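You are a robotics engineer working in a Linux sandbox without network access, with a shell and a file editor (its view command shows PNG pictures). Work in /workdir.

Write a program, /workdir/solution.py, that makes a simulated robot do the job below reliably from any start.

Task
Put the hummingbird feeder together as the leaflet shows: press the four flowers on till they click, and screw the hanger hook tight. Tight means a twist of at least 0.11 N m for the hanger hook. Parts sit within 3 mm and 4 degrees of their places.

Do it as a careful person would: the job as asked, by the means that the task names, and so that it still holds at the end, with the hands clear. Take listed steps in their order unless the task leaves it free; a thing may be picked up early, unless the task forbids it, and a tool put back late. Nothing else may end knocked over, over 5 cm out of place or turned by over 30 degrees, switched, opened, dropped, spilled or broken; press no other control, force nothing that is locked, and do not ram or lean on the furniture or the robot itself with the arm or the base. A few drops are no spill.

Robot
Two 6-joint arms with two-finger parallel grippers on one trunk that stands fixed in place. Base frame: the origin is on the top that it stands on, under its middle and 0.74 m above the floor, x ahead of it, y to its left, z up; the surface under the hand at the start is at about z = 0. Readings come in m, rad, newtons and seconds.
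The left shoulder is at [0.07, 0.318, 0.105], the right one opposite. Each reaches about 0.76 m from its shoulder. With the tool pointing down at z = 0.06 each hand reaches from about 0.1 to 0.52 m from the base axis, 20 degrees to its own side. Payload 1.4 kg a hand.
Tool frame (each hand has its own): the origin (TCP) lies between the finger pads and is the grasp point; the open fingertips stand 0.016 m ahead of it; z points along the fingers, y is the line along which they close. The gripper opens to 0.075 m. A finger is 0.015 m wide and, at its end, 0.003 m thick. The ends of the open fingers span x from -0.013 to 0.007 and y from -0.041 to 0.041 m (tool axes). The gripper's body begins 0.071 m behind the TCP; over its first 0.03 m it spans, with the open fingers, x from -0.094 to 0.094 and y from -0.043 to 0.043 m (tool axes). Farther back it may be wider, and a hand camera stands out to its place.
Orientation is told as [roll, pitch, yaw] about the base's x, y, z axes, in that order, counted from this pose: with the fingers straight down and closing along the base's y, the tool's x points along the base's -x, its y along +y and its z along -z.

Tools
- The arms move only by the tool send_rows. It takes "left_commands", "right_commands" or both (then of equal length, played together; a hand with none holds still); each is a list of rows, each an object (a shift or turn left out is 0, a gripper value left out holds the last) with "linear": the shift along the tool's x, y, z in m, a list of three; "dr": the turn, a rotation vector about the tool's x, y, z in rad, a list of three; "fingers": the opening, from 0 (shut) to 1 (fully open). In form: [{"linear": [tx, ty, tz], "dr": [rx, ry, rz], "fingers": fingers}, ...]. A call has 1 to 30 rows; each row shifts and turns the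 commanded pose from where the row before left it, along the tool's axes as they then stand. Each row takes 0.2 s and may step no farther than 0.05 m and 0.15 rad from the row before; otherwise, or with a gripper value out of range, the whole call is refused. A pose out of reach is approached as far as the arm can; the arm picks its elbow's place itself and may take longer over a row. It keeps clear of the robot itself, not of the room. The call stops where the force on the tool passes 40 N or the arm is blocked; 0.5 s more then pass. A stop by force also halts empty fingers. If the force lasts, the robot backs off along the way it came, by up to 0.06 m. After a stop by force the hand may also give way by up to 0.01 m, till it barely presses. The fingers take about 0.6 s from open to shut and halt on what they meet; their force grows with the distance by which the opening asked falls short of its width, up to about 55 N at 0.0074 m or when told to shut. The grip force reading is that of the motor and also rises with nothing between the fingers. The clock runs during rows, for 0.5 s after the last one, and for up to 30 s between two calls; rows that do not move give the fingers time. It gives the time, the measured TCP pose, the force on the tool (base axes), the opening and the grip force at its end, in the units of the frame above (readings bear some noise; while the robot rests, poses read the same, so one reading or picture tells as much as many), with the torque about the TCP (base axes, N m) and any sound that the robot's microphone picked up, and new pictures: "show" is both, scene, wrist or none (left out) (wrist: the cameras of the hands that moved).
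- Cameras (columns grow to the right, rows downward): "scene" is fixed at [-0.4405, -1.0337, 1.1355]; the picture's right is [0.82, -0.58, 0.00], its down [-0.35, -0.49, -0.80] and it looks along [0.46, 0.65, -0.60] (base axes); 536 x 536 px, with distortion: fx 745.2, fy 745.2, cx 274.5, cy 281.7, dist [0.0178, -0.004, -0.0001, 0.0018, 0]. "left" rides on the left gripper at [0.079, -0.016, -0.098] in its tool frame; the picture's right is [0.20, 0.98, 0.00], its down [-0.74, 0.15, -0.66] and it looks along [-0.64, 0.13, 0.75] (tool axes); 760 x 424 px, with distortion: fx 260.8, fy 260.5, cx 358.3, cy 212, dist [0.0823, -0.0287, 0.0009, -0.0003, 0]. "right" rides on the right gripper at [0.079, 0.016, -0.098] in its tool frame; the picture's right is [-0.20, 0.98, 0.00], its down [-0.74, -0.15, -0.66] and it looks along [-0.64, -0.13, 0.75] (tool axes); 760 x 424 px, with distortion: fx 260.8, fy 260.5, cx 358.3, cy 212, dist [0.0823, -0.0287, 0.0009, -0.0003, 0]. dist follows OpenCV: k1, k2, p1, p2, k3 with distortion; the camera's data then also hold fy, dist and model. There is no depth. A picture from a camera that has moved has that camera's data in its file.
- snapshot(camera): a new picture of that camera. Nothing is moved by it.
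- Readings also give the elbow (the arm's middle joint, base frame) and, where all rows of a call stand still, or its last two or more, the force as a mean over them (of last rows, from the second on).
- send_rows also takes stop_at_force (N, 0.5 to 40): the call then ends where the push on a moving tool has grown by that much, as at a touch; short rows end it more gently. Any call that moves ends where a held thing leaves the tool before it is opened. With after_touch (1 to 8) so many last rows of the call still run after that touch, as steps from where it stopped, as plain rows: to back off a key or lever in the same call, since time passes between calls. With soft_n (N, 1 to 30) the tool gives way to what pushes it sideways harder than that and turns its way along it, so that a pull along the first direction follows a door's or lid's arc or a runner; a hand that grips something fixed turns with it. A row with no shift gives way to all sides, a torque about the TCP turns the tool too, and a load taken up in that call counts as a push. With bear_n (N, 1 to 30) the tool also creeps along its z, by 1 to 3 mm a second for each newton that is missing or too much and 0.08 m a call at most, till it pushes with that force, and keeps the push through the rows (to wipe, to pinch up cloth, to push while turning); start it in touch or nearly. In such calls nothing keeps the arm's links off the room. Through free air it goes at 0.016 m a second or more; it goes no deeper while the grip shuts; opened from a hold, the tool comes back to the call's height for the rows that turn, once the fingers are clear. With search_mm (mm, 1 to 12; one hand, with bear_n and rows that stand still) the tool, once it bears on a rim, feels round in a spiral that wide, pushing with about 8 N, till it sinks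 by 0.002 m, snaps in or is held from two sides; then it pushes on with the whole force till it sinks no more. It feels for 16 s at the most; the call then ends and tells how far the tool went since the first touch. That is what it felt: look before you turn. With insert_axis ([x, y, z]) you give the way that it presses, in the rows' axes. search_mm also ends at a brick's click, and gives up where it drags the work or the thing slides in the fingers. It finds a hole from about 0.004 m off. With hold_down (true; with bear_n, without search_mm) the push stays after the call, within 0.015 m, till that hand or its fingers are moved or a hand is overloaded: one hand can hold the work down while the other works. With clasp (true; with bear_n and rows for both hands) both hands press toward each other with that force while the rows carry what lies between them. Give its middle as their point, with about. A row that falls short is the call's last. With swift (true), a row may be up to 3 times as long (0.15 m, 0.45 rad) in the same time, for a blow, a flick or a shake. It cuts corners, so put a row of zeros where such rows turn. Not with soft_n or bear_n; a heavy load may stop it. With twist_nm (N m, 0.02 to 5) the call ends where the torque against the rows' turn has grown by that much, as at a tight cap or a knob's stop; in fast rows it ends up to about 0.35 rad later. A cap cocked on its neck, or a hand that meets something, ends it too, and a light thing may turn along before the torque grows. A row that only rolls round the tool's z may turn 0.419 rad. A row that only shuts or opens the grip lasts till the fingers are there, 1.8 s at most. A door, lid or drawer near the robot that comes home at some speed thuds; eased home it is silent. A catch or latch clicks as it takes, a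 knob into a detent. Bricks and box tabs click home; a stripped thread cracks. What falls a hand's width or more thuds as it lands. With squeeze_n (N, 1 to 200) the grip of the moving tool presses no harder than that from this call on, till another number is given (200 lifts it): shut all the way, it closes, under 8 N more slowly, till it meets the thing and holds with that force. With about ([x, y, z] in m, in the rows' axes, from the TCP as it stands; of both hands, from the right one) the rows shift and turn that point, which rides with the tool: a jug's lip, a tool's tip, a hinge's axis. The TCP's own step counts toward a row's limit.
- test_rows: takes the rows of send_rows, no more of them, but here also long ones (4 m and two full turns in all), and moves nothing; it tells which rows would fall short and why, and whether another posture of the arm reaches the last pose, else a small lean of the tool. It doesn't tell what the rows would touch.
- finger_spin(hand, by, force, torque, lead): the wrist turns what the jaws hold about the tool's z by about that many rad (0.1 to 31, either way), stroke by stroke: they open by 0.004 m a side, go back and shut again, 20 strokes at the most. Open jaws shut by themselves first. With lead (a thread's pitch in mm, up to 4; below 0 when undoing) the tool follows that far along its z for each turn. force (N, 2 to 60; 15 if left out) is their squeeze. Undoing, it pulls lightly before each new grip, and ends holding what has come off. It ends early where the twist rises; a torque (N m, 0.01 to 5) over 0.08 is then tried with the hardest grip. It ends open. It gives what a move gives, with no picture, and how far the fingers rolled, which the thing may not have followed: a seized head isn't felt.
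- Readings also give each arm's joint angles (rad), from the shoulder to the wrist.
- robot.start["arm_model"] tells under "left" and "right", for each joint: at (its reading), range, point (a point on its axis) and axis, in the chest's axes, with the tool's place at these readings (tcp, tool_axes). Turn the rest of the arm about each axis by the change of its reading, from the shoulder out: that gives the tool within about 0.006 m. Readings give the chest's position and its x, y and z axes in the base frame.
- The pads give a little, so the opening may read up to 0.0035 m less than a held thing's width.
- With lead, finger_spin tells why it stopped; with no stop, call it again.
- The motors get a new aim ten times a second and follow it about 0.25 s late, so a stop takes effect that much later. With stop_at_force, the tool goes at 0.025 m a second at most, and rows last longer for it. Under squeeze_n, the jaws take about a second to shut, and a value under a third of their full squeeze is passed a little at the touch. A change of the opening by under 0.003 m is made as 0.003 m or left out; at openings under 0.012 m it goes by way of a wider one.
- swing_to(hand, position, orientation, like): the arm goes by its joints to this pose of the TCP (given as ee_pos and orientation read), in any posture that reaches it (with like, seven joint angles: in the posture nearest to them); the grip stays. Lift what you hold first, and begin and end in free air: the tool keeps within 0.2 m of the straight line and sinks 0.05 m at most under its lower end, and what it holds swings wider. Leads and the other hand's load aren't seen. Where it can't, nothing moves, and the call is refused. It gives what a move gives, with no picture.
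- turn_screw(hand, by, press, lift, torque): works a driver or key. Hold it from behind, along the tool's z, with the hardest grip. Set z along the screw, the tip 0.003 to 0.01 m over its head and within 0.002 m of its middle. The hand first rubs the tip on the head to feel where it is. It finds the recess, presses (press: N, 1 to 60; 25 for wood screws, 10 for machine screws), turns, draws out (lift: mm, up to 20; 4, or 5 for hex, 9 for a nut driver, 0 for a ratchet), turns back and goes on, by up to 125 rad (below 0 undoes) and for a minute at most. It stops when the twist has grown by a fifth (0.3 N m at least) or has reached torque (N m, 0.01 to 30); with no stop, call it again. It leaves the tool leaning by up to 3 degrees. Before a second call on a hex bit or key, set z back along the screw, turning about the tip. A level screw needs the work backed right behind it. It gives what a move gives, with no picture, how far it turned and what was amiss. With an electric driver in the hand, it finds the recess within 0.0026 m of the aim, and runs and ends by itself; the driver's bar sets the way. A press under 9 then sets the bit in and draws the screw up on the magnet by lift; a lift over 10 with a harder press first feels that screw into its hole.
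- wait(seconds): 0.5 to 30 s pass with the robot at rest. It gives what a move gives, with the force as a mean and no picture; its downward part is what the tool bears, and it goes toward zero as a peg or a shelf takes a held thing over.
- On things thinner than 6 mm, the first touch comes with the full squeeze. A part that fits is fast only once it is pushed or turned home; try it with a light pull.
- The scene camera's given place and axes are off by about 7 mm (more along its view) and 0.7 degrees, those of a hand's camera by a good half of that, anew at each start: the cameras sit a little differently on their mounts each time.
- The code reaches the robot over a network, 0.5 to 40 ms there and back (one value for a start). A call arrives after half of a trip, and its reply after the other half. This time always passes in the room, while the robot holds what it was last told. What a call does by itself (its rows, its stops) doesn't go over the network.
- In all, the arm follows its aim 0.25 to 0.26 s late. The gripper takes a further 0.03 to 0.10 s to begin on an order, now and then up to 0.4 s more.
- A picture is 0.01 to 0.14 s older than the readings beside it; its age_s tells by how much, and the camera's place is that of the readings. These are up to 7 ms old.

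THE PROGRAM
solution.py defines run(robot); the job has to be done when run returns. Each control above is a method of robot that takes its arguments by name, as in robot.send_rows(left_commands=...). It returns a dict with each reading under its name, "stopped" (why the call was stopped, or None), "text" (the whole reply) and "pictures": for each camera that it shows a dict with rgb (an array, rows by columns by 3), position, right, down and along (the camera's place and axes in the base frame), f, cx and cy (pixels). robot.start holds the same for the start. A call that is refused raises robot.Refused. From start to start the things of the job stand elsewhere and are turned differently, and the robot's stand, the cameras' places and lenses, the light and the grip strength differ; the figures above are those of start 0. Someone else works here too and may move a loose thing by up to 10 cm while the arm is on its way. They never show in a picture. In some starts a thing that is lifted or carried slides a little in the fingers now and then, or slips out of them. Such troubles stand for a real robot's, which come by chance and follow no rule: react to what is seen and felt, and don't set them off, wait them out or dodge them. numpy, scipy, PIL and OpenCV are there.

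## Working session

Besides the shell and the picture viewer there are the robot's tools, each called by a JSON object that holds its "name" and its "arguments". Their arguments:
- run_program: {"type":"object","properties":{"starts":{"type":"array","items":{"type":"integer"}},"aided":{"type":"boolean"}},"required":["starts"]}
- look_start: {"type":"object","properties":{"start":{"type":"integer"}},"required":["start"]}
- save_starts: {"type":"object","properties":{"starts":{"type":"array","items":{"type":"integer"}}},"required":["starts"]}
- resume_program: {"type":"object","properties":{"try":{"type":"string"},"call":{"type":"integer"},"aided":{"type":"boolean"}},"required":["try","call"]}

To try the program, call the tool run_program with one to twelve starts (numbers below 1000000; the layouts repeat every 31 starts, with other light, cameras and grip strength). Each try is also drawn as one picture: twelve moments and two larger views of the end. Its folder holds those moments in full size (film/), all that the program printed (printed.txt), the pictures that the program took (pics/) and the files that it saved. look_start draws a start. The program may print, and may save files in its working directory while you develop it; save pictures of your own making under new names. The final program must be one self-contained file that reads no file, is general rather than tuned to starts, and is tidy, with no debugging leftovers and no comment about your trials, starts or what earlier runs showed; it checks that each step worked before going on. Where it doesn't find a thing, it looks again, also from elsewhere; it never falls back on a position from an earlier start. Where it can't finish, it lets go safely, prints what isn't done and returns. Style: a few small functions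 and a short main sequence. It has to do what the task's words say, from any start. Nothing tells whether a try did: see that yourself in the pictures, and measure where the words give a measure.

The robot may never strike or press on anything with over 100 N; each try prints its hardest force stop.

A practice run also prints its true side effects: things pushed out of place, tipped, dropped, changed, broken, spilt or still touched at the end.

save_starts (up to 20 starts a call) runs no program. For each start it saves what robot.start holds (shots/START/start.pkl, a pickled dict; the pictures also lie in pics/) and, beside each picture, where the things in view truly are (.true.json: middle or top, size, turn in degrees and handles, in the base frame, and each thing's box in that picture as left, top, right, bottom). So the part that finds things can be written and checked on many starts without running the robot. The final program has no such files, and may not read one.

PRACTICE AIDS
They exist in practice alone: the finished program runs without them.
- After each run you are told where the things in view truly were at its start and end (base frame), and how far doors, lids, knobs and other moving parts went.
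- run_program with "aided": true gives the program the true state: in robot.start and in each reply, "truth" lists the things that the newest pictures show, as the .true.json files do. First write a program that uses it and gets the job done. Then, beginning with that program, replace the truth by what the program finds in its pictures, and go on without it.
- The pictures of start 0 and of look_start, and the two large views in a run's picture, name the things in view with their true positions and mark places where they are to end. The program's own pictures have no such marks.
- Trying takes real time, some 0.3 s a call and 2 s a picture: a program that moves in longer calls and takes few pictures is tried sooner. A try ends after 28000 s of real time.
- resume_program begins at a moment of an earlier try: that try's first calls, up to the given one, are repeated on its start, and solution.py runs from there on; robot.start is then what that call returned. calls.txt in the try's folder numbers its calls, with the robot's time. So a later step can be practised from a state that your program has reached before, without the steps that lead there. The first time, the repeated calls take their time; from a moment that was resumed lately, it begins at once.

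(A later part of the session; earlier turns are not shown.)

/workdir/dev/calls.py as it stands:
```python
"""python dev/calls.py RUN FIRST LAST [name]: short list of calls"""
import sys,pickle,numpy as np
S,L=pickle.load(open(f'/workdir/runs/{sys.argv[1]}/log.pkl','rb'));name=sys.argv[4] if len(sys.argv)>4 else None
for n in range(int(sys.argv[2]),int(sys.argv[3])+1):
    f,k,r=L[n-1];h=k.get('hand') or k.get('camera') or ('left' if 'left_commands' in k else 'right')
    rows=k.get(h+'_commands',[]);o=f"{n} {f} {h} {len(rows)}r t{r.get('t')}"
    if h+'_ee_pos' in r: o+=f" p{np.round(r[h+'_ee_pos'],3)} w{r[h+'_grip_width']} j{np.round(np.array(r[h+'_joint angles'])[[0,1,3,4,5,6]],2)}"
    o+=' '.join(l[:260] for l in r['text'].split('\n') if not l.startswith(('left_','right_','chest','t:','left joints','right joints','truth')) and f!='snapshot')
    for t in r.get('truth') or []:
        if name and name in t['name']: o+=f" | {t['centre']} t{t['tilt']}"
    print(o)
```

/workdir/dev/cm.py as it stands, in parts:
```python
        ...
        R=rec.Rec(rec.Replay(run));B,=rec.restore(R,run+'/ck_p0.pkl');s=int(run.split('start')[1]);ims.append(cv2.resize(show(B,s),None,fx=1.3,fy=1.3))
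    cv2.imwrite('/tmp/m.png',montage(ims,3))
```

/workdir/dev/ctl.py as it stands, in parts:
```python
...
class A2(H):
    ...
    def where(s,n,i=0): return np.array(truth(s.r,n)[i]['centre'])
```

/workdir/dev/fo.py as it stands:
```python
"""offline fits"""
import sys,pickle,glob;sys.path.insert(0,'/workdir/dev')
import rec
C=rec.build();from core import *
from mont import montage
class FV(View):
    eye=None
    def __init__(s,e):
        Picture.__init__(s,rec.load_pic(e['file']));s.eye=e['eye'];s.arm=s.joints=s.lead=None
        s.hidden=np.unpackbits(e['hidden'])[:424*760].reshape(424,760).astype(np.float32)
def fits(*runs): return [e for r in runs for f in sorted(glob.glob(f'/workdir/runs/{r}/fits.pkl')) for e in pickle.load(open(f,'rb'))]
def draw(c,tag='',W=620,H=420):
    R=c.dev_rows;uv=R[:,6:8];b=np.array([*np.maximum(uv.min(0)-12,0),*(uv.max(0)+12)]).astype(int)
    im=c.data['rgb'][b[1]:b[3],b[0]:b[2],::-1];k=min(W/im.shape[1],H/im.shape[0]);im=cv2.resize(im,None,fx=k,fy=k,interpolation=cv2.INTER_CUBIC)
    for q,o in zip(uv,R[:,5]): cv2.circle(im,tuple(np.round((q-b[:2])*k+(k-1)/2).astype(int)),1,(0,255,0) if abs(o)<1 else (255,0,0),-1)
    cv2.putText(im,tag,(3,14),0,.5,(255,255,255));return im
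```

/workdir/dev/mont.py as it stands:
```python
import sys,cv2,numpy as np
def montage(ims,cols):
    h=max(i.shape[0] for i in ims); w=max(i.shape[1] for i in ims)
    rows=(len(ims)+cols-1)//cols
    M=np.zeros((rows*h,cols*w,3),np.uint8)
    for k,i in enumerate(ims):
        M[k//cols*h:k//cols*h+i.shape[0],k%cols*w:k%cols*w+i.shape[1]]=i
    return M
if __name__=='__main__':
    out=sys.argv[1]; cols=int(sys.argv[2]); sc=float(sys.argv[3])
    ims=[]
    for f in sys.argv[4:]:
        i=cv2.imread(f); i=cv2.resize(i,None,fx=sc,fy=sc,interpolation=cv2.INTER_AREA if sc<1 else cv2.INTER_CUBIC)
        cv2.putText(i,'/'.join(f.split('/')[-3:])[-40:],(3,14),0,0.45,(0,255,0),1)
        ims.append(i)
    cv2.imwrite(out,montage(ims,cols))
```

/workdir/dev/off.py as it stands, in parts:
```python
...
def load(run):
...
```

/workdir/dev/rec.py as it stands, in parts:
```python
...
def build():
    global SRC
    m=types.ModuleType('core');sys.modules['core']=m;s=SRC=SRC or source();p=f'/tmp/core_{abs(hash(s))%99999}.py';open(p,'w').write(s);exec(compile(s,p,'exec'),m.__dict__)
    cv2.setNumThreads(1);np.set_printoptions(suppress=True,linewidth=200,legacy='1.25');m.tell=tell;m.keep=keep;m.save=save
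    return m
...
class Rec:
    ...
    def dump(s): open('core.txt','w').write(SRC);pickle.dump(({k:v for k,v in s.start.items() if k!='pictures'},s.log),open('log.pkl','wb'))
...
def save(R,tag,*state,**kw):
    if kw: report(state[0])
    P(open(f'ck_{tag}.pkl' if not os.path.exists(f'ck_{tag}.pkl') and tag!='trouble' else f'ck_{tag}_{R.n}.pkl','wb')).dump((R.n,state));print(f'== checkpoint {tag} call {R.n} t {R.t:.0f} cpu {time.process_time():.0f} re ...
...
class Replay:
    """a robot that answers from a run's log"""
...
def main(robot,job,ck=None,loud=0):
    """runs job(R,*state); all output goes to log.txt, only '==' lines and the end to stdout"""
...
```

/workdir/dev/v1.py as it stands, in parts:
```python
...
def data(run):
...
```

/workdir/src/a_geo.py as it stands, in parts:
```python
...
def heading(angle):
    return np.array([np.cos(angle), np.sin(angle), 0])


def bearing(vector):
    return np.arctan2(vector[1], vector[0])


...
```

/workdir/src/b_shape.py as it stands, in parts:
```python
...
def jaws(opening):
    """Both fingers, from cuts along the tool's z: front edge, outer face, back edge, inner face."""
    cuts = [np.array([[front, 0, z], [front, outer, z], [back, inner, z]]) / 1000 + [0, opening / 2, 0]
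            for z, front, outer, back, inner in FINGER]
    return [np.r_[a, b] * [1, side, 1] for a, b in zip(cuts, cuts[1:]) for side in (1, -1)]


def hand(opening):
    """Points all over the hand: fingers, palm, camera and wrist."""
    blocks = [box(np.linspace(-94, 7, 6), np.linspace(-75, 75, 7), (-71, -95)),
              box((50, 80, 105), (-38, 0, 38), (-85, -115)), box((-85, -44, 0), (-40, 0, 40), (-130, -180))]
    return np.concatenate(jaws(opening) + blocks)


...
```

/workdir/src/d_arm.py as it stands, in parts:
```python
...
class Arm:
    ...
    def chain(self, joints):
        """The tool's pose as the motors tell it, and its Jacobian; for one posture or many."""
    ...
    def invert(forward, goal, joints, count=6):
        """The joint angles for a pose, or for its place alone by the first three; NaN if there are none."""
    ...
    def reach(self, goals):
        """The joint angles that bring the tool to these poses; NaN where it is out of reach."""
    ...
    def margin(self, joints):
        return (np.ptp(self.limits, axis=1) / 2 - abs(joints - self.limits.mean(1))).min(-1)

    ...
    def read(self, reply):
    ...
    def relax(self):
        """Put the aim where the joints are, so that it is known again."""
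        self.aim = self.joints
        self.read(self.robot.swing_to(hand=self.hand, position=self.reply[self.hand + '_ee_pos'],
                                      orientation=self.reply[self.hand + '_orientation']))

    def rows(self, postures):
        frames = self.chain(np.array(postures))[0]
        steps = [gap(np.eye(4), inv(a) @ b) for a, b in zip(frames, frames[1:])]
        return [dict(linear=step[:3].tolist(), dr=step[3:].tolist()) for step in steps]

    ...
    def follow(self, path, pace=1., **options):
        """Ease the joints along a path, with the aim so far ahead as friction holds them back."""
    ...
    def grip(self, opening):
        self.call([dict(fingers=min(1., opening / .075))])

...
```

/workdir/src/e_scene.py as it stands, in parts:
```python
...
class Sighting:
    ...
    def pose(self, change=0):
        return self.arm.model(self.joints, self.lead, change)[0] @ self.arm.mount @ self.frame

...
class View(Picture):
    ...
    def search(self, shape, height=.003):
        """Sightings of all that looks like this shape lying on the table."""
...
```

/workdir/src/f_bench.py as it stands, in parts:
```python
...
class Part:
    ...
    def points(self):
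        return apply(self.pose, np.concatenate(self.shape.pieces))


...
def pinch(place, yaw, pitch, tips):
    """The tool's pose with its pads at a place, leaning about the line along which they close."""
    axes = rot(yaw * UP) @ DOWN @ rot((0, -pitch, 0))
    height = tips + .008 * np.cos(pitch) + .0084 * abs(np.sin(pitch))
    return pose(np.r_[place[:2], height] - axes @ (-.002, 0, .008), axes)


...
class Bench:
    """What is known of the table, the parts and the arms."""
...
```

{"name": "run_program", "arguments": {"starts": [4], "aided": true}}

```text
start 4: the program ran to its end; ended at 31 s after 413 calls; force stops 0; side effects: none; picture: runs/027_start4/film.png
truly, at the start (base frame, m): nectar dish middle [0.303, -0.23, 0.048], turned 95.0 degrees; perch ring middle [0.306, 0.016, 0.006], turned 176.0 degrees; feeder cover middle [0.366, -0.455, 0.015], turned 51.0 degrees; ant moat middle [-0.009, -0.161, 0.013], turned 14.0 degrees; feeder flower middle [0.22, -0.368, 0.008], turned -153.0 degrees; feeder flower middle [0.11, -0.116, 0.008], turned 95.0 degrees; feeder flower middle [0.265, -0.655, 0.008], turned -78.0 degrees; feeder flower middle [0.144, -0.475, 0.008], turned 130.0 degrees; hanger hook middle [0.129, 0.126, 0.009], turned 172.0 degrees; yellow plant label middle [0.391, 0.35, 0.03], turned -90.0 degrees; pink plant label middle [0.389, 0.39, 0.03], turned -90.0 degrees; purple pot middle [0.302, 0.362, 0.037], turned -90.0 degrees; purple plant label middle [0.389, 0.43, 0.03], turned -90.0 degrees; label stand middle [0.39, 0.41, 0.011], turned -90.0 degrees; hook block middle [0.345, 0.165, 0.01], turned -90.0 degrees; blue plant label middle [0.389, 0.47, 0.03], turned -90.0 degrees
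truly, at the end (base frame, m): nectar dish middle [0.303, -0.23, 0.048], turned 95.0 degrees; perch ring middle [0.306, 0.016, 0.006], turned 176.0 degrees; feeder cover middle [0.366, -0.455, 0.015], turned 51.0 degrees; ant moat middle [-0.009, -0.161, 0.013], turned 14.0 degrees; feeder flower middle [0.22, -0.368, 0.008], turned -153.0 degrees; feeder flower middle [0.265, -0.655, 0.008], turned -78.0 degrees; feeder flower middle [0.144, -0.475, 0.008], turned 130.0 degrees; blue pot middle [0.215, 0.362, 0.037], turned -90.0 degrees; purple pot middle [0.302, 0.362, 0.037], turned -90.0 degrees; pink pot middle [0.215, 0.45, 0.037], turned -90.0 degrees; yellow pot middle [0.302, 0.45, 0.037], turned -90.0 degrees; yellow plant label middle [0.391, 0.35, 0.03], turned -90.0 degrees; pink plant label middle [0.389, 0.39, 0.03], turned -90.0 degrees; purple plant label middle [0.389, 0.43, 0.03], turned -90.0 degrees; blue plant label middle [0.389, 0.47, 0.03], turned -90.0 degrees; label stand middle [0.39, 0.41, 0.011], turned -90.0 degrees
 |
```

```bash
cd /workdir; cat > /tmp/p1.py <<'E'
import pickle,re,collections
O=pickle.load(open('/workdir/runs/027_start4/probe.pkl','rb'))
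for o in O[:4]: print(o[3][:700]);print()
print(collections.Counter(m for o in O for m in re.findall(r'row \d+: ([^;)]*)',o[3])),sum(o[3].startswith('REF') for o in O))
E
python /tmp/p1.py
```

```text
left hand would fall short: row 1, 2, 3, 4, 5, 6, 7, 8, 9, 10, 11, 12, 13, 14, 15, 16, 17, 18, 19, 20, 21, 22, 23, 24, 25, 26, 27 (row 1: the arm would meet the robot's body; short by 0.014 m and 0.052 rad; another posture of the arm reaches the last pose)

left hand would fall short: row 2, 3, 4, 5, 6, 7, 8, 9, 10, 11, 12, 13, 14, 15, 16, 17, 18 (row 2: the arm would meet the robot's body; short by 0.134 m and 0.506 rad; another posture of the arm reaches the last pose)

left hand would fall short: row 22, 23, 24, 25, 26, 27 (row 22: the arm would meet the robot's body; short by 0.027 m and 0.087 rad; no clear posture reaches the last pose from here; it does with the tool turned by [-0.017, -0.244, 0.105] rad about the base axes)

left hand would fall short: row 2, 3, 4, 5, 6, 7 (row 2: the arm would meet the robot's body; short by 0.049 m and 0.227 rad; another posture of the arm reaches the last pose)

Counter({"the arm would meet the robot's body": 326}) 0
```

```bash
cd /workdir; cat > /tmp/p2.py <<'E'
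import sys;sys.path.insert(0,'/workdir/dev')
from fo import *
import re
run='/workdir/runs/027_start4'
O=pickle.load(open(run+'/probe.pkl','rb'));R=rec.Rec(rec.Replay(run));B=Bench(R);A=dict(zip(('left','right'),B.arms))
D=[]
for h,op,J,t in O:
    m=re.search(r'short: row ([\d, ]+) \(',t);bad=set(map(int,m[1].split(','))) if m else set()
    for k,j in enumerate(J):
        f=k+2 in bad;edge=f and ((k+1 not in bad and k>0) or (k+3 not in bad and k<25))
        D.append((h=='left',op,f,edge,*j))
D=np.array(D);np.save('/tmp/probe.npy',D);print(len(D),D[:,2].mean(),D[:,3].sum())
a=A['left'];print(a.points.round(3),a.axes.round(2),a.zero,a.end.round(3))
T=np.array([A['left' if d[0] else 'right'].chain(d[4:])[0] for d in D]);base=np.array([A['left' if d[0] else 'right'].base for d in D])
np.savez('/tmp/probe.npz',D=D,T=T,base=base)
# free space in the tool frame: where mast axis / base axis points came in passing poses
ims=[]
for name,c,zs in(('mast',0*base,np.arange(0,.4,.01)),('base',base,np.arange(0,.11,.01))):
    P=c[:,None]+zs[:,None]*UP;Q=np.einsum('nij,nki->nkj',T[:,:3,:3],P-T[:,None,:3,3])
    for lo,hi in((-.02,.03),(-.06,-.02),(-.1,-.06),(-.14,-.1),(-.2,-.14)):
        im=np.full((280,280,3),255,np.uint8)
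        for sel,col in(((D[:,2]==0),(0,150,0)),):
            sel=sel&(D[:,0]==1);q=Q[sel].reshape(-1,3);q=q[(q[:,2]>lo)&(q[:,2]<hi)]
            for x,y in q[:,:2]: cv2.circle(im,(int(140+x*700),int(140+y*700)),0,col,-1)
        H=hand(.075)
        for x,y,z in H[(H[:,2]>lo)&(H[:,2]<hi)]: cv2.circle(im,(int(140+x*700),int(140+y*700)),1,(0,0,255),-1)
        cv2.putText(im,f'{name} {lo} {hi}',(3,14),0,.5,(0,0,0));cv2.rectangle(im,(0,0),(279,279),(0,0,0));ims.append(im)
cv2.imwrite('/tmp/m.png',montage(ims,5))
E
python /tmp/p2.py
```

```text
10400 0.45990384615384616 635.0
[[0.06  0.3   0.064]
 [0.08  0.3   0.105]
 [0.191 0.298 0.344]
 [0.443 0.295 0.356]
 [0.483 0.295 0.282]
 [0.444 0.295 0.246]] [[ 0.    0.   -1.  ]
 [ 0.01  1.    0.  ]
 [ 0.01  1.    0.  ]
 [ 0.01  1.    0.  ]
 [ 1.   -0.01  0.  ]
 [-0.    0.02  1.  ]] [0.01222 0.43563 1.33046 1.37445 1.54706 0.02094] [[-1.    -0.009  0.001  0.4  ]
 [-0.009  1.    -0.024  0.291]
 [-0.001 -0.024 -1.     0.115]
 [ 0.     0.     0.     1.   ]]
```

View /tmp/m.png

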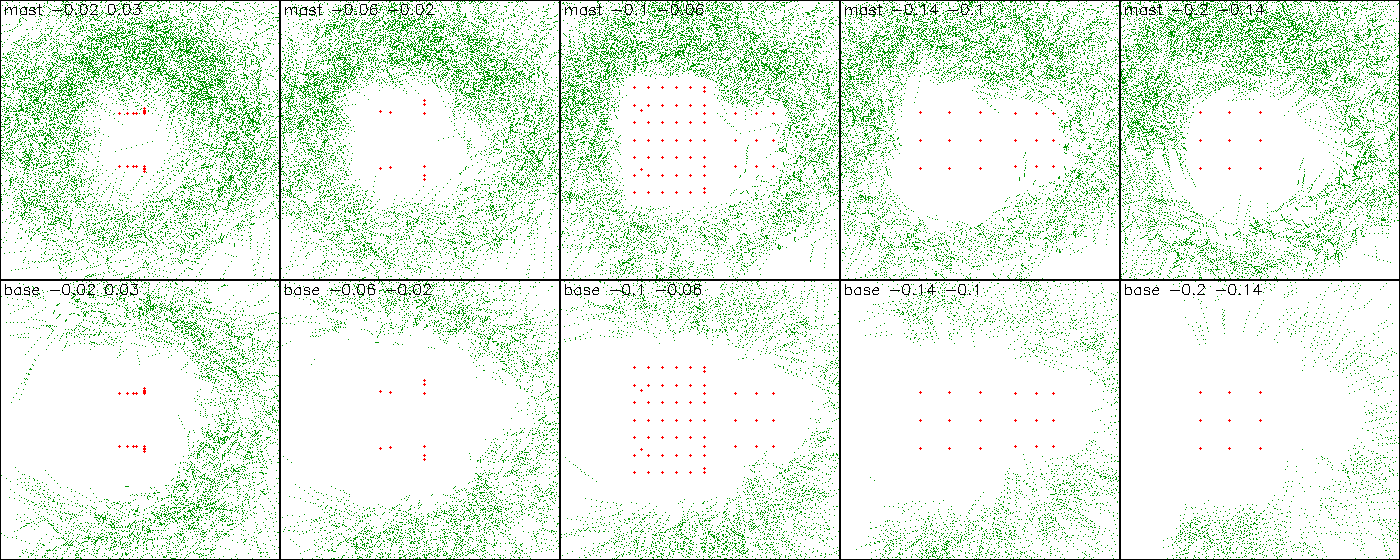

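```bash
cd /workdir; cat > /tmp/p3.py <<'E'
import sys;sys.path.insert(0,'/workdir/dev')
from fo import *
Z=np.load('/tmp/probe.npz');D,T=Z['D'],Z['T'];ok=D[:,2]==0
P=np.concatenate([(hand(op)@T[ok&(D[:,1]==op),:3,:3].swapaxes(1,2)+T[ok&(D[:,1]==op),None,:3,3]).reshape(-1,3) for op in(.075,.03)])
ims=[]
for c in((0,0),(.06,.3)):
  for lo,hi in((0,.03),(.03,.06),(.06,.09),(.09,.13),(.13,.18),(.18,.3)):
    im=np.full((230,230,3),255,np.uint8);q=P[(P[:,2]>lo)&(P[:,2]<hi)][:,:2]-c;q=q[abs(q).max(1)<.114]
    im[(115-q[:,0]*1000).astype(int),(115-q[:,1]*1000).astype(int)]=(0,130,0)
    for r in(25,50,75): cv2.circle(im,(115,115),r,(0,0,255))
    cv2.putText(im,f'{c} {lo} {hi}',(3,224),0,.5,(0,0,0));cv2.rectangle(im,(0,0),(229,229),(0,0,0));ims.append(im)
cv2.imwrite('/tmp/m.png',montage(ims,6))
E
python /tmp/p3.py
```

```text
(no output)
```

View /tmp/m.png

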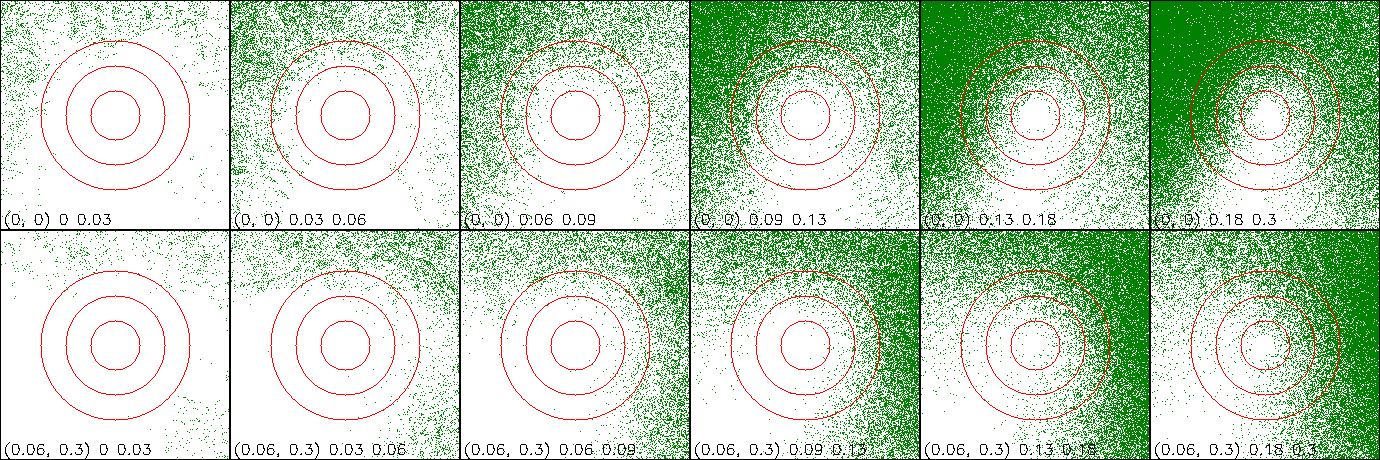

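```bash
cd /workdir; cat > /tmp/p4.py <<'E'
import sys;sys.path.insert(0,'/workdir/dev')
from fo import *
from scipy.optimize import minimize
Z=np.load('/tmp/probe.npz');D,T,base=Z['D'],Z['T'],Z['base']
R=rec.Rec(rec.Replay('/workdir/runs/027_start4'));B=Bench(R)
def pts(a,j):
    angles=(j-a.zero)[...,None,None];F=np.eye(4)+np.sin(angles)*a.twists+(1-np.cos(angles))*(a.twists@a.twists)
    for k in range(1,6): F[...,k,:,:]=F[...,k-1,:,:]@F[...,k,:,:]
    return (F[...,:3,:3]@a.points[...,None])[...,0]+F[...,:3,3]
Jp=np.where(D[:,0,None,None]==1,pts(B.arms[0],D[:,4:]),pts(B.arms[1],D[:,4:]))
np.save('/tmp/Jp.npy',Jp)
fail=D[:,2]==1;edge=D[:,3]==1;side=np.where(D[:,0]==1,1,-1)
def seg(P,a,b):
    d=b-a;t=np.clip(((P-a)*d).sum(-1)/(d*d).sum(-1),0,1);return norm(P-a-t[...,None]*d,axis=-1)
def world(p): return (T[:,None,:3,:3]@(np.array(p)[None]*np.c_[np.ones(len(T)),side,np.ones(len(T))][:,None])[...,None])[...,0]+T[:,None,:3,3]
parts=dict(cam=world([(.079,-.016,-.098)]),tips=np.where(D[:,1,None,None]>.05,world([(0,.04,.01),(0,-.04,.01)]),world([(0,.018,.01),(0,-.018,.01)])),palm=world([(-.044,0,-.085)]),rail=world([(-.044,.05,-.08),(-.044,-.05,-.08)]),railx=world([(-.08,0,-.08),(0,0,-.08)]),
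 motor=world([(-.044,0,-.13)]),j4=Jp[:,4:5],j3=Jp[:,3:4],fore=Jp[:,2:3]+(Jp[:,3:4]-Jp[:,2:3])*np.linspace(0,1,8)[:,None])
obs=dict(pole=(np.array([0,0,.05]),np.array([0,0,.6])),foot=(np.array([0,0,-.01]),np.array([0,0,.0])),base=(base[:,None],base[:,None]+.06*UP),sh=(Jp[:,1:2],Jp[:,1:2]+1e-4),upper=(Jp[:,1:2],Jp[:,2:3]))
print('min passing distance mm (0.3% quantile) / share of edge fails within it+8mm')
for n,P in parts.items():
    o=f'{n:6s}'
    for m,(a,b) in obs.items():
        d=seg(P,a,b).min(1);q=np.quantile(d[~fail],.003);o+=f' {m} {q*1e3:4.0f}/{(d[edge]<q+.008).mean():.2f}'
    print(o)
E
python /tmp/p4.py
```

```text
min passing distance mm (0.3% quantile) / share of edge fails within it+8mm
cam    pole   43/0.02 foot  112/0.01 base   88/0.10 sh   66/0.18 upper   57/0.17
tips   pole   30/0.02 foot   80/0.05 base   74/0.12 sh   62/0.07 upper   62/0.07
palm   pole   81/0.04 foot  148/0.03 base  136/0.15 sh  103/0.16 upper  103/0.16
rail   pole   51/0.01 foot  122/0.02 base   91/0.08 sh   58/0.09 upper   58/0.09
railx  pole   50/0.04 foot  121/0.02 base  118/0.15 sh   84/0.16 upper   85/0.16
motor  pole   79/0.03 foot  173/0.03 base  142/0.07 sh  100/0.06 upper  100/0.07
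j4     pole   46/0.01 foot  176/0.02 base  187/0.06 sh  142/0.05 upper  142/0.05
j3     pole   71/0.03 foot  246/0.02 base  172/0.00 sh  123/0.00 upper  117/0.00
fore   pole   53/0.03 foot  245/0.02 base  171/0.00 sh  123/0.00 upper    0/1.00
```

```bash
cd /workdir; cat > /tmp/p5.py <<'E'
import os;os.environ['OPENBLAS_NUM_THREADS']='1'
import numpy as np,sys
from scipy.optimize import least_squares
norm=np.linalg.norm;np.set_printoptions(suppress=True,linewidth=160)
Z=np.load('/tmp/probe.npz');D,T,base=Z['D'],Z['T'],Z['base'];Jp=np.load('/tmp/Jp.npy')
F=(D[:,2]==1).reshape(-1,26);ch=np.zeros_like(F);e=F[:,1:]!=F[:,:-1]
for k in(0,1,2): ch[:,:25-k]|=e[:,k:];ch[:,1+k:]|=e[:,:25-k]
sel=(ch|(~F&(np.arange(26)%3==0))).ravel();D,T,base,Jp=D[sel],T[sel],base[sel],Jp[sel];fail=D[:,2]==1;side=np.where(D[:,0]==1,1,-1);print(len(D),fail.mean())
def seg(P,a,b):
    d=b-a;t=np.clip(((P-a)*d).sum(-1)/(d*d).sum(-1),0,1);return norm(P-a-t[...,None]*d,axis=-1)
def cyl(P,c,r,h):
    a=norm((P-c)[...,:2],axis=-1)-r;b=P[...,2]-h;return np.minimum(np.maximum(a,b),0)+np.hypot(np.maximum(a,0),np.maximum(b,0))
S0=np.array([(79,-16,-98,25),(40,-10,-95,20),(-44,0,-90,40),(-44,0,-135,35),(-44,55,-75,15),(-44,-55,-75,15),(-80,0,-75,15),(-44,0,-170,35)],float)
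G0=np.array([(0,2,10,5),(-15,10,-25,15),(-35,15,-55,20)],float)
O0=np.array([0,0,0,0,20, 55,45, 38,60, 35,35,  35,35, 38,100,20],float)
x0=np.r_[S0.ravel(),G0.ravel(),O0]
def clear(x,full=False):
    x=x/1000;S=x[:S0.size].reshape(-1,4);G=x[S0.size:S0.size+G0.size].reshape(-1,4);o=x[S0.size+G0.size:]
    L=S[None,:,:3]*np.c_[side*0+1,side,side*0+1][:,None];g=G[None,:,:3]+D[:,1,None,None]/2*np.array([0,1,0]);L=np.concatenate([L,g,g*[1,-1,1]],1)
    P=L@T[:,:3,:3].swapaxes(1,2)+T[:,None,:3,3];r=np.r_[S[:,3],G[:,3],G[:,3]]
    a,b=np.array([o[0],o[1],0]),np.array([2*o[2]-o[0],2*o[3]-o[1],.6])
    q=np.abs(P-base[:,None]-[0,0,0])-[o[13],o[14],o[15]]
    d=np.stack([seg(P,a,b)-o[4],cyl(P,0,o[5],o[6]),cyl(P,base[:,None],o[7],o[8]),norm(P-Jp[:,1:2],axis=-1)-o[9],seg(P,Jp[:,1:2],Jp[:,2:3])-o[10],norm(np.maximum(q,0),axis=-1)],-1)-r[:,None]
    W=np.concatenate([Jp[:,3:5],Jp[:,2:3]+(Jp[:,3:4]-Jp[:,2:3])*np.linspace(0,.9,8)[:,None]],1)
    w=seg(W,a,b)-o[4]-np.r_[o[11],o[11],[o[12]]*8]
    d=np.c_[d.reshape(len(d),-1),w]
    return d if full else -.002*np.log(np.exp(-d/.002).sum(1))
def res(x,s): 
    m=clear(x)*np.where(fail,-1,1)/s;p=1/(1+np.exp(-np.clip(m,-30,30)))
    return np.r_[np.sqrt(-2*np.log(p*.97+np.where(fail,.03,.002)-.0001).clip(max=-1e-9)),(x-x0)/12]
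x=x0
for s in(.012,.006,.003):
    x=least_squares(res,x,args=(s,),max_nfev=18,diff_step=None,x_scale=5).x;c=clear(x);print(s,((c<0)!=fail).mean(),flush=True)
print(x[:S0.size].reshape(-1,4).round(),x[S0.size:S0.size+G0.size].reshape(-1,4).round(),x[S0.size+G0.size:].round(),sep='\n')
for m in(-.01,-.005,0,.005,.01,.02): print(m,'fails beyond',(fail&(c>m)).sum(),'passes within',(~fail&(c<m)).sum())
d=clear(x,True);k=d[fail&(c<.005)].argmin(1);print(np.bincount(k[k<14*6],minlength=84).reshape(14,6),np.bincount(k[k>=84]-84))
np.save('/tmp/x.npy',x)
E
timeout 560 python /tmp/p5.py
```

```text
4245 0.3093050647820966
0.012 0.12084805653710247
0.006 0.11307420494699646
0.003 0.11236749116607773
[[  84.  -19. -110.   21.]
 [  38.   -9.  -97.   10.]
 [ -84.   39.  -70.   26.]
 [ -48.   -6. -133.   36.]
 [ -47.   47.  -79.    5.]
 [ -43.  -46.  -75.    4.]
 [ -82.  -42.  -65.   22.]
 [ -46.   -2. -171.   32.]]
[[  0.   3.  14.  11.]
 [-22.  -7. -24.  30.]
 [-12.  -1. -60.  32.]]
[ 31.   6. -61.  -7.  19.  48.  47.  39.  60.  47.  37.  51.  63.  32. 107.  54.]
-0.01 fails beyond 732 passes within 10
-0.005 fails beyond 504 passes within 37
0 fails beyond 317 passes within 160
0.005 fails beyond 195 passes within 402
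0.01 fails beyond 126 passes within 671
0.02 fails beyond 61 passes within 1216
[[  9   0   1 148 114   9]
 [  2   0   0   2   0   0]
 [  6   1   0  50   0  29]
 [  0   0   0   7   0   0]
 [  0   0   0   0   0   1]
 [  0   0   0   2   0   0]
 [ 21   2   0  44   0   8]
 [  1   0   0   0   0   0]
 [ 11  15   0   9   0  48]
 [  5   2   0  17   0  63]
 [  0   2   0 161   0  22]
 [ 13  18   0   3   0  40]
 [  6   4   0  21   0  32]
 [  4   1   0 120   0   4]] [ 1 27  0  0  0  0  0  4  2  6]
```

```bash
cd /workdir; cat > solution.py <<'E'
import sys; sys.path.insert(0,'/workdir/dev')
import rec,pickle
C=rec.build();from core import *
rec.LIMIT[0]=2500
def job(R):
    B=Bench(R);rng=np.random.default_rng(1);out=[]
    for arm in B.arms:
        arm.relax();arm.follow([np.r_[arm.joints[0], REST[1:]]]);arm.follow([REST])
    for a in B.arms:
      a.follow([np.r_[.7,-.1,1.9,1.2,1.57,0]])
      for op,cnt in ((.075,800),(.03,500)) if a.side>0 else ((.075,400),):
        a.grip(op)
        for n in range(cnt):
          mast=n%2==0;c=np.zeros(3) if mast else a.base
          while 1:
            ang=a.side*(rng.uniform(-.9,1.7) if mast else rng.uniform(-1.9,.9));z=rng.choice([.02,.02,rng.uniform(.02,.25)]);r0=.2 if mast else .22
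            p=c+r0*heading(ang)
            if mast and norm(p-a.base)<.17: continue
            T=pinch(p,bearing(p-a.base)+rng.uniform(-2,2),rad(rng.uniform(-40,45)),z-.016);way=-heading(ang+rng.normal()*.15)
            J=a.invert(a.chain,np.array([pose(.008*k*way)@T for k in range(24)]),a.reach(T)+np.zeros((24,6)))
            good=a.margin(J)>.02;m=np.r_[good,False].argmin()
            if m>12: break
          J=J[:m]
          try: t=R.test_rows(**{a.hand+'_commands':a.rows([a.aim,*J])})['text']
          except R.Refused as e: t='REF '+str(e)
          out.append((a.hand,op,J,t))
      a.follow([REST])
    pickle.dump(out,open('probe.pkl','wb'))
def run(robot):
    rec.main(robot,job)
E
```

```text
(no output)
```

{"name": "run_program", "arguments": {"starts": [4]}}

```text
start 4: the program ran to its end; ended at 39 s after 1713 calls; force stops 0; side effects: none; picture: runs/028_start4/film.png
truly, at the start (base frame, m): nectar dish middle [0.303, -0.23, 0.048], turned 95.0 degrees; perch ring middle [0.306, 0.016, 0.006], turned 176.0 degrees; feeder cover middle [0.366, -0.455, 0.015], turned 51.0 degrees; ant moat middle [-0.009, -0.161, 0.013], turned 14.0 degrees; feeder flower middle [0.22, -0.368, 0.008], turned -153.0 degrees; feeder flower middle [0.11, -0.116, 0.008], turned 95.0 degrees; feeder flower middle [0.265, -0.655, 0.008], turned -78.0 degrees; feeder flower middle [0.144, -0.475, 0.008], turned 130.0 degrees; hanger hook middle [0.129, 0.126, 0.009], turned 172.0 degrees; yellow plant label middle [0.391, 0.35, 0.03], turned -90.0 degrees; pink plant label middle [0.389, 0.39, 0.03], turned -90.0 degrees; purple pot middle [0.302, 0.362, 0.037], turned -90.0 degrees; purple plant label middle [0.389, 0.43, 0.03],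 turned -90.0 degrees; label stand middle [0.39, 0.41, 0.011], turned -90.0 degrees; hook block middle [0.345, 0.165, 0.01], turned -90.0 degrees; blue plant label middle [0.389, 0.47, 0.03], turned -90.0 degrees
truly, at the end (base frame, m): nectar dish middle [0.303, -0.23, 0.048], turned 95.0 degrees; perch ring middle [0.306, 0.016, 0.006], turned 176.0 degrees; feeder cover middle [0.366, -0.455, 0.015], turned 51.0 degrees; ant moat middle [-0.009, -0.161, 0.013], turned 14.0 degrees; feeder flower middle [0.22, -0.368, 0.008], turned -153.0 degrees; feeder flower middle [0.265, -0.655, 0.008], turned -78.0 degrees; feeder flower middle [0.144, -0.475, 0.008], turned 130.0 degrees; blue pot middle [0.215, 0.362, 0.037], turned -90.0 degrees; purple pot middle [0.302, 0.362, 0.037], turned -90.0 degrees; pink pot middle [0.215, 0.45, 0.037], turned -90.0 degrees; yellow pot middle [0.302, 0.45, 0.037], turned -90.0 degrees; yellow plant label middle [0.391, 0.35, 0.03], turned -90.0 degrees; pink plant label middle [0.389, 0.39, 0.03], turned -90.0 degrees; purple plant label middle [0.389, 0.43, 0.03], turned -90.0 degrees; blue plant label middle [0.389, 0.47, 0.03], turned -90.0 degrees; label stand middle [0.39, 0.41, 0.011], turned -90.0 degrees
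 |
```

```bash
cd /workdir; cat > /tmp/p6.py <<'E'
import sys;sys.path.insert(0,'/workdir/dev')
from fo import *
import re
run='/workdir/runs/028_start4'
O=pickle.load(open(run+'/probe.pkl','rb'));R=rec.Rec(rec.Replay(run));B=Bench(R);A=dict(zip(('left','right'),B.arms))
def pts(a,j):
    angles=(j-a.zero)[...,None,None];F=np.eye(4)+np.sin(angles)*a.twists+(1-np.cos(angles))*(a.twists@a.twists)
    for k in range(1,6): F[...,k,:,:]=F[...,k-1,:,:]@F[...,k,:,:]
    return (F[...,:3,:3]@a.points[...,None])[...,0]+F[...,:3,3]
D=[]
for n,(h,op,J,t) in enumerate(O):
    m=re.search(r'short: row ([\d, ]+) \(',t);bad=sorted(map(int,m[1].split(','))) if m else []
    if t.startswith('REF') or (bad and (bad[0]==1 or 'meet' not in t)): continue
    if bad: k=bad[0]-1;D.append((h=='left',op,1,n%2==0,*(J[k]+J[k-1])/2))
    else: D.append((h=='left',op,0,n%2==0,*J[-1]))
D=np.array(D);print(len(D),D[:,2].sum(),D[:,3].sum())
g=lambda f:np.array([f(A['left' if d[0] else 'right'],d[4:]) for d in D])
np.savez('/tmp/probe2.npz',D=D,T=g(lambda a,j:a.chain(j)[0]),base=g(lambda a,j:a.base),Jp=g(pts))
E
python /tmp/p6.py; python - <<'E'
s=open('/tmp/p5.py').read()
a=s.index("Z=np.load");b=s.index("def seg")
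s=s[:a]+"Z=np.load('/tmp/probe2.npz');D,T,base,Jp=Z['D'],Z['T'],Z['base'],Z['Jp'];fail=D[:,2]==1;side=np.where(D[:,0]==1,1,-1)\n"+s[b:s.index('def res')]+'''
def res(x,s):
    c=clear(x);c=np.where(fail,c,np.minimum(c,0))/s;return np.r_[np.sign(c)*np.sqrt(np.log1p(c*c)),(x-x0)/15]
x=x0
for s in(.02,.008,.004):
    x=least_squares(res,x,args=(s,),max_nfev=30,x_scale=5).x;c=clear(x)[fail];print(s,np.percentile(c*1e3,[1,5,25,50,75,95,99]).round(1),flush=True)
print(x[:S0.size].reshape(-1,4).round(),x[S0.size:S0.size+G0.size].reshape(-1,4).round(),x[S0.size+G0.size:].round(),sep='\\n')
for m in(0,1): print(np.percentile(clear(x)[fail&(D[:,3]==m)]*1e3,[1,5,25,50,75,95,99]).round(1))
d=clear(x,True);k=d[fail].argmin(1);print(np.bincount(k[k<14*6],minlength=84).reshape(14,6),np.bincount(k[k>=84]-84))
np.save('/tmp/x.npy',x)
'''
open('/tmp/p7.py','w').write(s)
E
timeout 500 python /tmp/p7.py
```

```text
1512 1427.0 820.0
0.02 [-12.6  -6.8  -2.8  -0.2   2.4   9.2  15.5]
0.008 [-10.9  -6.1  -2.   -0.1   2.    7.7  12.9]
0.004 [-9.  -4.7 -1.1  0.1  1.2  5.7 11.7]
[[  85.  -19. -114.   -0.]
 [  43.  -10.  -97.  -11.]
 [ -41.    1.  -94.   -0.]
 [ -50.   -1. -147.   25.]
 [ -79.   46.  -42.   -3.]
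 [ -87.  -59.  -56.   -9.]
 [ -88.  -25.  -64.   -2.]
 [ -43.   -5. -169.   26.]]
[[ -6.  -2.  -2.  -3.]
 [ -7.   9. -39.  -2.]
 [ -8.  15. -55.  -2.]]
[ 40.  -2. -78.   2.  35.  67.  61.  38.  60.  61.  56.  22.  22.  89. 138.  84.]
[-4.7 -2.8 -0.7  0.1  0.4  3.9  6.3]
[-13.   -5.7  -1.9   0.    1.9   8.   13.7]
[[115  11   0  71  87  60]
 [  6   0   0   0   0   0]
 [  0   0   0   0   0   6]
 [  1   0   0   0   0   1]
 [  8   9   0   1   0   2]
 [ 90  39   0   2   0   0]
 [ 44  11   0   0   0  17]
 [  4   0   0   0   0   0]
 [ 28  44   0   1   0   8]
 [  0  69   0   9   0 209]
 [  8   0   0   7   0   8]
 [ 30  56   0   3   0   6]
 [  4 158   0  10   0 138]
 [ 15   3   0  10   0   5]] [ 0 12  0  0  0  0  1]
```

```bash
cd /workdir; cat > /tmp/p8.py <<'E'
import sys;sys.path.insert(0,'/workdir/dev')
from fo import *
from scipy.optimize import least_squares
Z=np.load('/tmp/probe2.npz');D,T,base,Jp=Z['D'],Z['T'],Z['base'],Z['Jp'];fail=D[:,2]==1;side=np.where(D[:,0]==1,1,-1)
def seg(P,a,b):
    d=b-a;t=np.clip(((P-a)*d).sum(-1)/(d*d).sum(-1),0,1);return norm(P-a-t[...,None]*d,axis=-1)
def cyl(P,c,r,h):
    a=norm((P-c)[...,:2],axis=-1)-r;b=P[...,2]-h;return np.minimum(np.maximum(a,b),0)+np.hypot(np.maximum(a,0),np.maximum(b,0))
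fing=np.array([np.unique(np.concatenate(jaws(op)).round(5),axis=0) for op in (.075,.03)])[(D[:,1]<.05)*1]
names='px0 px3 pr fr fh bx by bz br sr so ur cx cy cz cw cd ch mr railx0 railx1 raily railz0 railz1 jr'.split()
x0=np.array([30,-70,30,65,55,36,100,20,15,50,0,45,85,-18,-105,20,20,15,30,-70,-20,50,-65,-90,25.])
def clear(x,full=False):
    p=dict(zip(names,x/1000));globals().update(p)
    cam=np.array([(cx+a*cd,cy+b*cw,cz+c*ch) for a in(-1,1) for b in(-1,0,1) for c in(-1,1)])
    rail=np.array([(a,b*raily,c) for a in(railx0,(railx0+railx1)/2,railx1) for b in(-1,-.5,0,.5,1) for c in(railz0,railz1)])
    mot=np.array([(-.044,0,z) for z in(-.1,-.125,-.15,-.175)])
    L=np.concatenate([fing,np.r_[cam,rail,mot][None]*np.c_[side*0+1,side,side*0+1][:,None]],1)
    P=L@T[:,:3,:3].swapaxes(1,2)+T[:,None,:3,3];r=np.zeros(L.shape[1]);r[-4:]=mr
    a,b=np.array([px0,0,0]),np.array([2*px3-px0,0,.6]);q=np.abs(P-base[:,None])-[bx,by,bz]
    d=np.stack([seg(P,a,b)-pr,cyl(P,0,fr,fh),norm(np.maximum(q,0),axis=-1)+np.minimum(q.max(-1),0)-br,norm(P-Jp[:,1:2]-so*UP,axis=-1)-sr,seg(P,Jp[:,1:2],Jp[:,2:3])-ur],-1)-r[:,None]
    n=fing.shape[1];d=np.stack([d[:,i:j].min(1) for i,j in((0,n),(n,n+12),(n+12,n+42),(n+42,n+46))],1)
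    w=seg(Jp[:,3:5],a,b).min(1)-pr-jr
    d=np.c_[d.reshape(len(d),-1),w]
    return d if full else -.001*np.log(np.exp(-d/.001).sum(1))
def res(x,s):
    c=clear(x);c=np.where(fail,c,np.minimum(c,0))/s;return np.r_[np.sign(c)*np.sqrt(np.log1p(c*c)),(x-x0)/20]
x=x0
for s in(.02,.008,.004):
    x=least_squares(res,x,args=(s,),max_nfev=22,x_scale=5).x;c=clear(x)[fail];print(s,np.percentile(c*1e3,[1,5,25,50,75,95,99]).round(1),flush=True)
print(dict(zip(names,x.round().tolist())))
for m in(0,1): print(np.percentile(clear(x)[fail&(D[:,3]==m)]*1e3,[1,5,25,50,75,95,99]).round(1))
k=clear(x,True)[fail].argmin(1);print(np.bincount(k,minlength=21)[:20].reshape(4,5),(k==20).sum())
E
timeout 560 python /tmp/p8.py
```

```text
0.02 [-13.4  -8.   -3.   -0.2   3.1   8.6  12.3]
0.008 [-14.4  -7.6  -2.8   0.2   2.6   8.1  13.4]
0.004 [-14.3  -7.8  -2.9   0.1   2.5   8.2  13.7]
{'px0': 50.0, 'px3': -66.0, 'pr': 11.0, 'fr': 49.0, 'fh': 58.0, 'bx': 37.0, 'by': 109.0, 'bz': 69.0, 'br': -3.0, 'sr': 44.0, 'so': 2.0, 'ur': 41.0, 'cx': 84.0, 'cy': -19.0, 'cz': -116.0, 'cw': 16.0, 'cd': 12.0, 'ch': 7.0, 'mr': 42.0, 'railx0': -96.0, 'railx1': -25.0, 'raily': 70.0, 'railz0': -56.0, 'railz1': -124.0, 'jr': 33.0}
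[-15.6  -8.6  -3.   -0.    2.6   6.6   9.7]
[-10.1  -7.2  -2.7   0.2   2.4   9.   15.4]
[[ 97 284 148 164   1]
 [105  14  26  87 111]
 [198  59  47  67   1]
 [ 10   0   0   3   0]] 5
```

```bash
cd /workdir; python dev/calls.py 026_start6 358 368 dish | cut -c1-220; grep -h "leant\|touched\|struck" runs/02[46]_start*/log.txt | sed -E 's/ +/ /g' | cut -c1-200; grep -c "" runs/026_start6/log.txt; python - <<'E'
import pickle,glob,re,collections
c=collections.Counter()
for f in glob.glob('/workdir/runs/02[46]_*/log.pkl'):
    S,L=pickle.load(open(f,'rb'))
    for n,(a,k,r) in enumerate(L):
        if a in('snapshot','test_rows'): continue
        for l in r['text'].split('\n'):
            if not l.startswith(('left_','right_','chest','t:','left joints','right joints','truth')): c[f[14:-8][-8:] if 'lean' in l else '',re.sub(r'[\d.]+','#',l)[:130]]+=1
for k,v in c.most_common(): print(v,k)
E
```

```text
358 send_rows left 30r t513.8 p[0.302 0.387 0.177] w0.0028 j[ 0.34  0.01  2.13  1.34  2.61 -1.05] | [0.359, 0.12, 0.048] t0
359 send_rows left 10r t516.3 p[0.303 0.386 0.113] w0.0028 j[ 0.36  0.13  2.34  1.03  2.68 -1.12] | [0.359, 0.12, 0.048] t0
360 wait right 0r t517.4 p[ 0.23  -0.349  0.27 ] w0.075 j[-0.29 -0.6   1.71  1.37  1.57  0.01] | [0.359, 0.12, 0.048] t0
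361 wait right 0r t518.4 p[ 0.23  -0.349  0.27 ] w0.075 j[-0.29 -0.6   1.71  1.37  1.57  0.01] | [0.359, 0.12, 0.048] t0
362 snapshot left 0r tNone | [0.359, 0.12, 0.048] t0
363 send_rows left 5r t520.0 p[0.304 0.387 0.099] w0.0028 j[ 0.35  0.14  2.37  0.94  2.66 -1.17] | [0.359, 0.12, 0.048] t0
364 send_rows left 5r t521.5 p[0.304 0.387 0.084] w0.0028 j[ 0.35  0.18  2.39  0.87  2.65 -1.16] | [0.359, 0.12, 0.048] t0
365 send_rows left 5r t523.0 p[0.305 0.387 0.076] w0.0028 j[ 0.35  0.21  2.4   0.83  2.65 -1.16]the left forearm leant on something, up to 10 N | [0.359, 0.12, 0.048] t0
366 send_rows left 5r t524.6 p[0.312 0.385 0.067] w0.0028 j[ 0.35  0.23  2.41  0.73  2.65 -1.16]the left forearm leant on something, up to 16 N | [0.364, 0.117, 0.048] t0
367 send_rows left 1r t525.7 p[0.313 0.386 0.067] w0.0453 j[ 0.35  0.23  2.41  0.71  2.66 -1.16]the left forearm leant on something, up to 16 N | [0.364, 0.117, 0.048] t0
368 send_rows left 12r t528.6 p[0.316 0.386 0.171] w0.0453 j[ 0.34 -0.03  2.2   1.15  2.66 -1.18]the left forearm leant on something, up to 15 N | [0.364, 0.117, 0.048] t0
 [373 539s] down 23 e[1.2 1.8 1.3] 0.9d f[0 2 4] w2.8 | true z 26 tilt 0 the left forearm leant on something, up to 6 N
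 [374 541s] down 10 e[ 3.3 -2. 9. ] 2.9d f[-2 1 8] w2.8 | true z 21 tilt 3 the left forearm leant on something, up to 16 N
 [611 911s] down -3 e[ 0.3 -1. 3.3] 1.4d f[-1 2 7] w2.9 | true z 2 tilt 1 the left forearm leant on something, up to 8 N
 [365 523s] down 10 e[ 0.9 -0.4 3.4] 1.9d f[-3 2 6] w2.8 | true z 15 tilt 2 the left forearm leant on something, up to 10 N
 [366 525s] down -3 e[ 7.7 -1.6 7.7] 6.2d f[-2 3 10] w2.8 | true z 5 tilt 7 the left forearm leant on something, up to 16 N
 [338 493s] down -3 e[ 2.6 -1. 2.5] 2.1d f[0 1 5] w2.8 | true z 1 tilt 2 the left forearm leant on something, up to 6 N
280
56 ('', 'heard: snap')
8 ('', "left hand out of reach, approached as far as the arm can: row # (row #: the arm would meet the robot's body; short by # m and # ra")
4 ('6_start6', 'the left forearm leant on something, up to # N')
4 ('', 'stopped in row # (left hand): the held thing left the tool; the commanded pose is now the measured one')
4 ('', "right hand out of reach, approached as far as the arm can: row # (row #: the arm would meet the robot's body; short by # m and # r")
4 ('4_start0', 'the left forearm leant on something, up to # N')
3 ('6_start8', 'the left forearm leant on something, up to # N')
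2 ('6_start5', 'the left forearm leant on something, up to # N')
1 ('', "left hand out of reach, approached as far as the arm can: row # (row #: the arm can't take that pose from this posture; short by #")
```

```bash
cd /workdir; grep -h "^found.*hook\|^chi.*hook" runs/02[46]_start*/log.txt | sed -E "s/.*'hook', ([0-9.]+).*/\1/" | tr '\n' ' '; echo; grep -h "^found \[('eder'" runs/026*/log.txt | sed -E "s/found \[\('eder', ([0-9.]+).*/\1/" | tr '\n' ' '; cat > dev/sv.py <<'E'
"""python dev/sv.py RUN...: replays, and pickles (bench, views, truth) at each study into /tmp/sv"""
import sys,os,io,contextlib,pickle;sys.path.insert(0,'/workdir/dev');import rec
os.makedirs('/tmp/sv',exist_ok=True);os.makedirs('/tmp/rp',exist_ok=True)
for run in [os.path.abspath(r) for r in sys.argv[1:]]:
    os.chdir('/tmp/rp');rec.SRC=open(run+'/core.txt').read();G={};exec(open(run+'/solution.py').read(),G);import core as C;C=sys.modules['core'];old=C.Bench.study;C.keep=lambda *a:0;C.save=lambda *a,**k:0
    left=[max(1,open(run+'/log.txt').read().count("found [('eder'")//2+open(run+'/log.txt').read().count("found [('dish'")//2+open(run+'/log.txt').read().count("dish is not to be seen"))]
    def study(s,views):
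        V=[dict(file=v.data['file'],hand=v.arm.hand,opening=v.opening,joints=v.joints,lead=v.lead) for v in views];T={}
        for a,k,r in rec.CUR.log[-70:]:
            for t in r.get('truth') or []: T[t['name'],tuple(round(x,2) for x in t['centre'])]=t
        rec.P(open(f'/tmp/sv/{os.path.basename(run)}_{rec.CUR.n}.pkl','wb')).dump((0,(s,V,list(T.values()))));left[0]-=1
        if not left[0]: raise KeyboardInterrupt
        return old(s,views)
    C.Bench.study=study
    with contextlib.redirect_stdout(io.StringIO()): G['run'](rec.Replay(run))
E
(python dev/sv.py runs/024_start{0,12,22,30} runs/026_start{1,2,3,4,5} >/dev/null 2>&1 &  python dev/sv.py runs/026_start{6,7,8,9,10,11,17} 2>&1 | tail -3; wait); ls /tmp/sv | tr '\n' ' '
```

```text
0.8 2.1 0.5 2.9 0.2 0.5 0.3 0.7 1.6 0.1 0.2 0.5 0.3 0.3 0.4 0.3 0.1 0.3 3.7 1.0 1.0 1.6 1.9 0.2 0.3 1.6 1.4 1.3 1.8 0.4 0.3 2.1 1.5 0.5 0.9 0.6 0.6 0.1 0.3 
0.9 0.9 0.9 0.9 0.8 0.8 4.2 4.2 3.6 3.6 3.4 3.4 2.6 2.6 1.2 1.2 3.3 3.3 3.5 3.5 1.4 1.4 2.5 2.5 3.0 3.0 2.6 2.6 0.5 0.5 0.7 0.7 0.5 0.5 2.3 2.3 2.5 2.5 2.5 2.5 024_start0_70.pkl 024_start12_67.pkl 024_start22_72.pkl 024_start30_66.pkl 026_start10_230.pkl 026_start10_303.pkl 026_start10_379.pkl 026_start10_66.pkl 026_start11_303.pkl 026_start11_560.pkl 026_start11_64.pkl 026_start17_70.pkl 026_start1_530.pkl 026_start1_611.pkl 026_start1_62.pkl 026_start1_690.pkl 026_start2_143.pkl 026_start2_371.pkl 026_start2_66.pkl 026_start2_706.pkl 026_start3_345.pkl 026_start3_66.pkl 026_start4_353.pkl 026_start4_423.pkl 026_start4_497.pkl 026_start4_65.pkl 026_start5_402.pkl 026_start5_508.pkl 026_start5_570.pkl 026_start5_67.pkl 026_start6_545.pkl 026_start6_607.pkl 026_start6_66.pkl 026_start6_668.pkl 026_start7_141.pkl 026_start7_218.pkl 026_start7_455.pkl 026_start7_65.pkl 026_start8_456.pkl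 026_start8_518.pkl 026_start8_581.pkl 026_start8_69.pkl 026_start9_317.pkl 026_start9_411.pkl 026_start9_504.pkl 026_start9_65.pkl 
```

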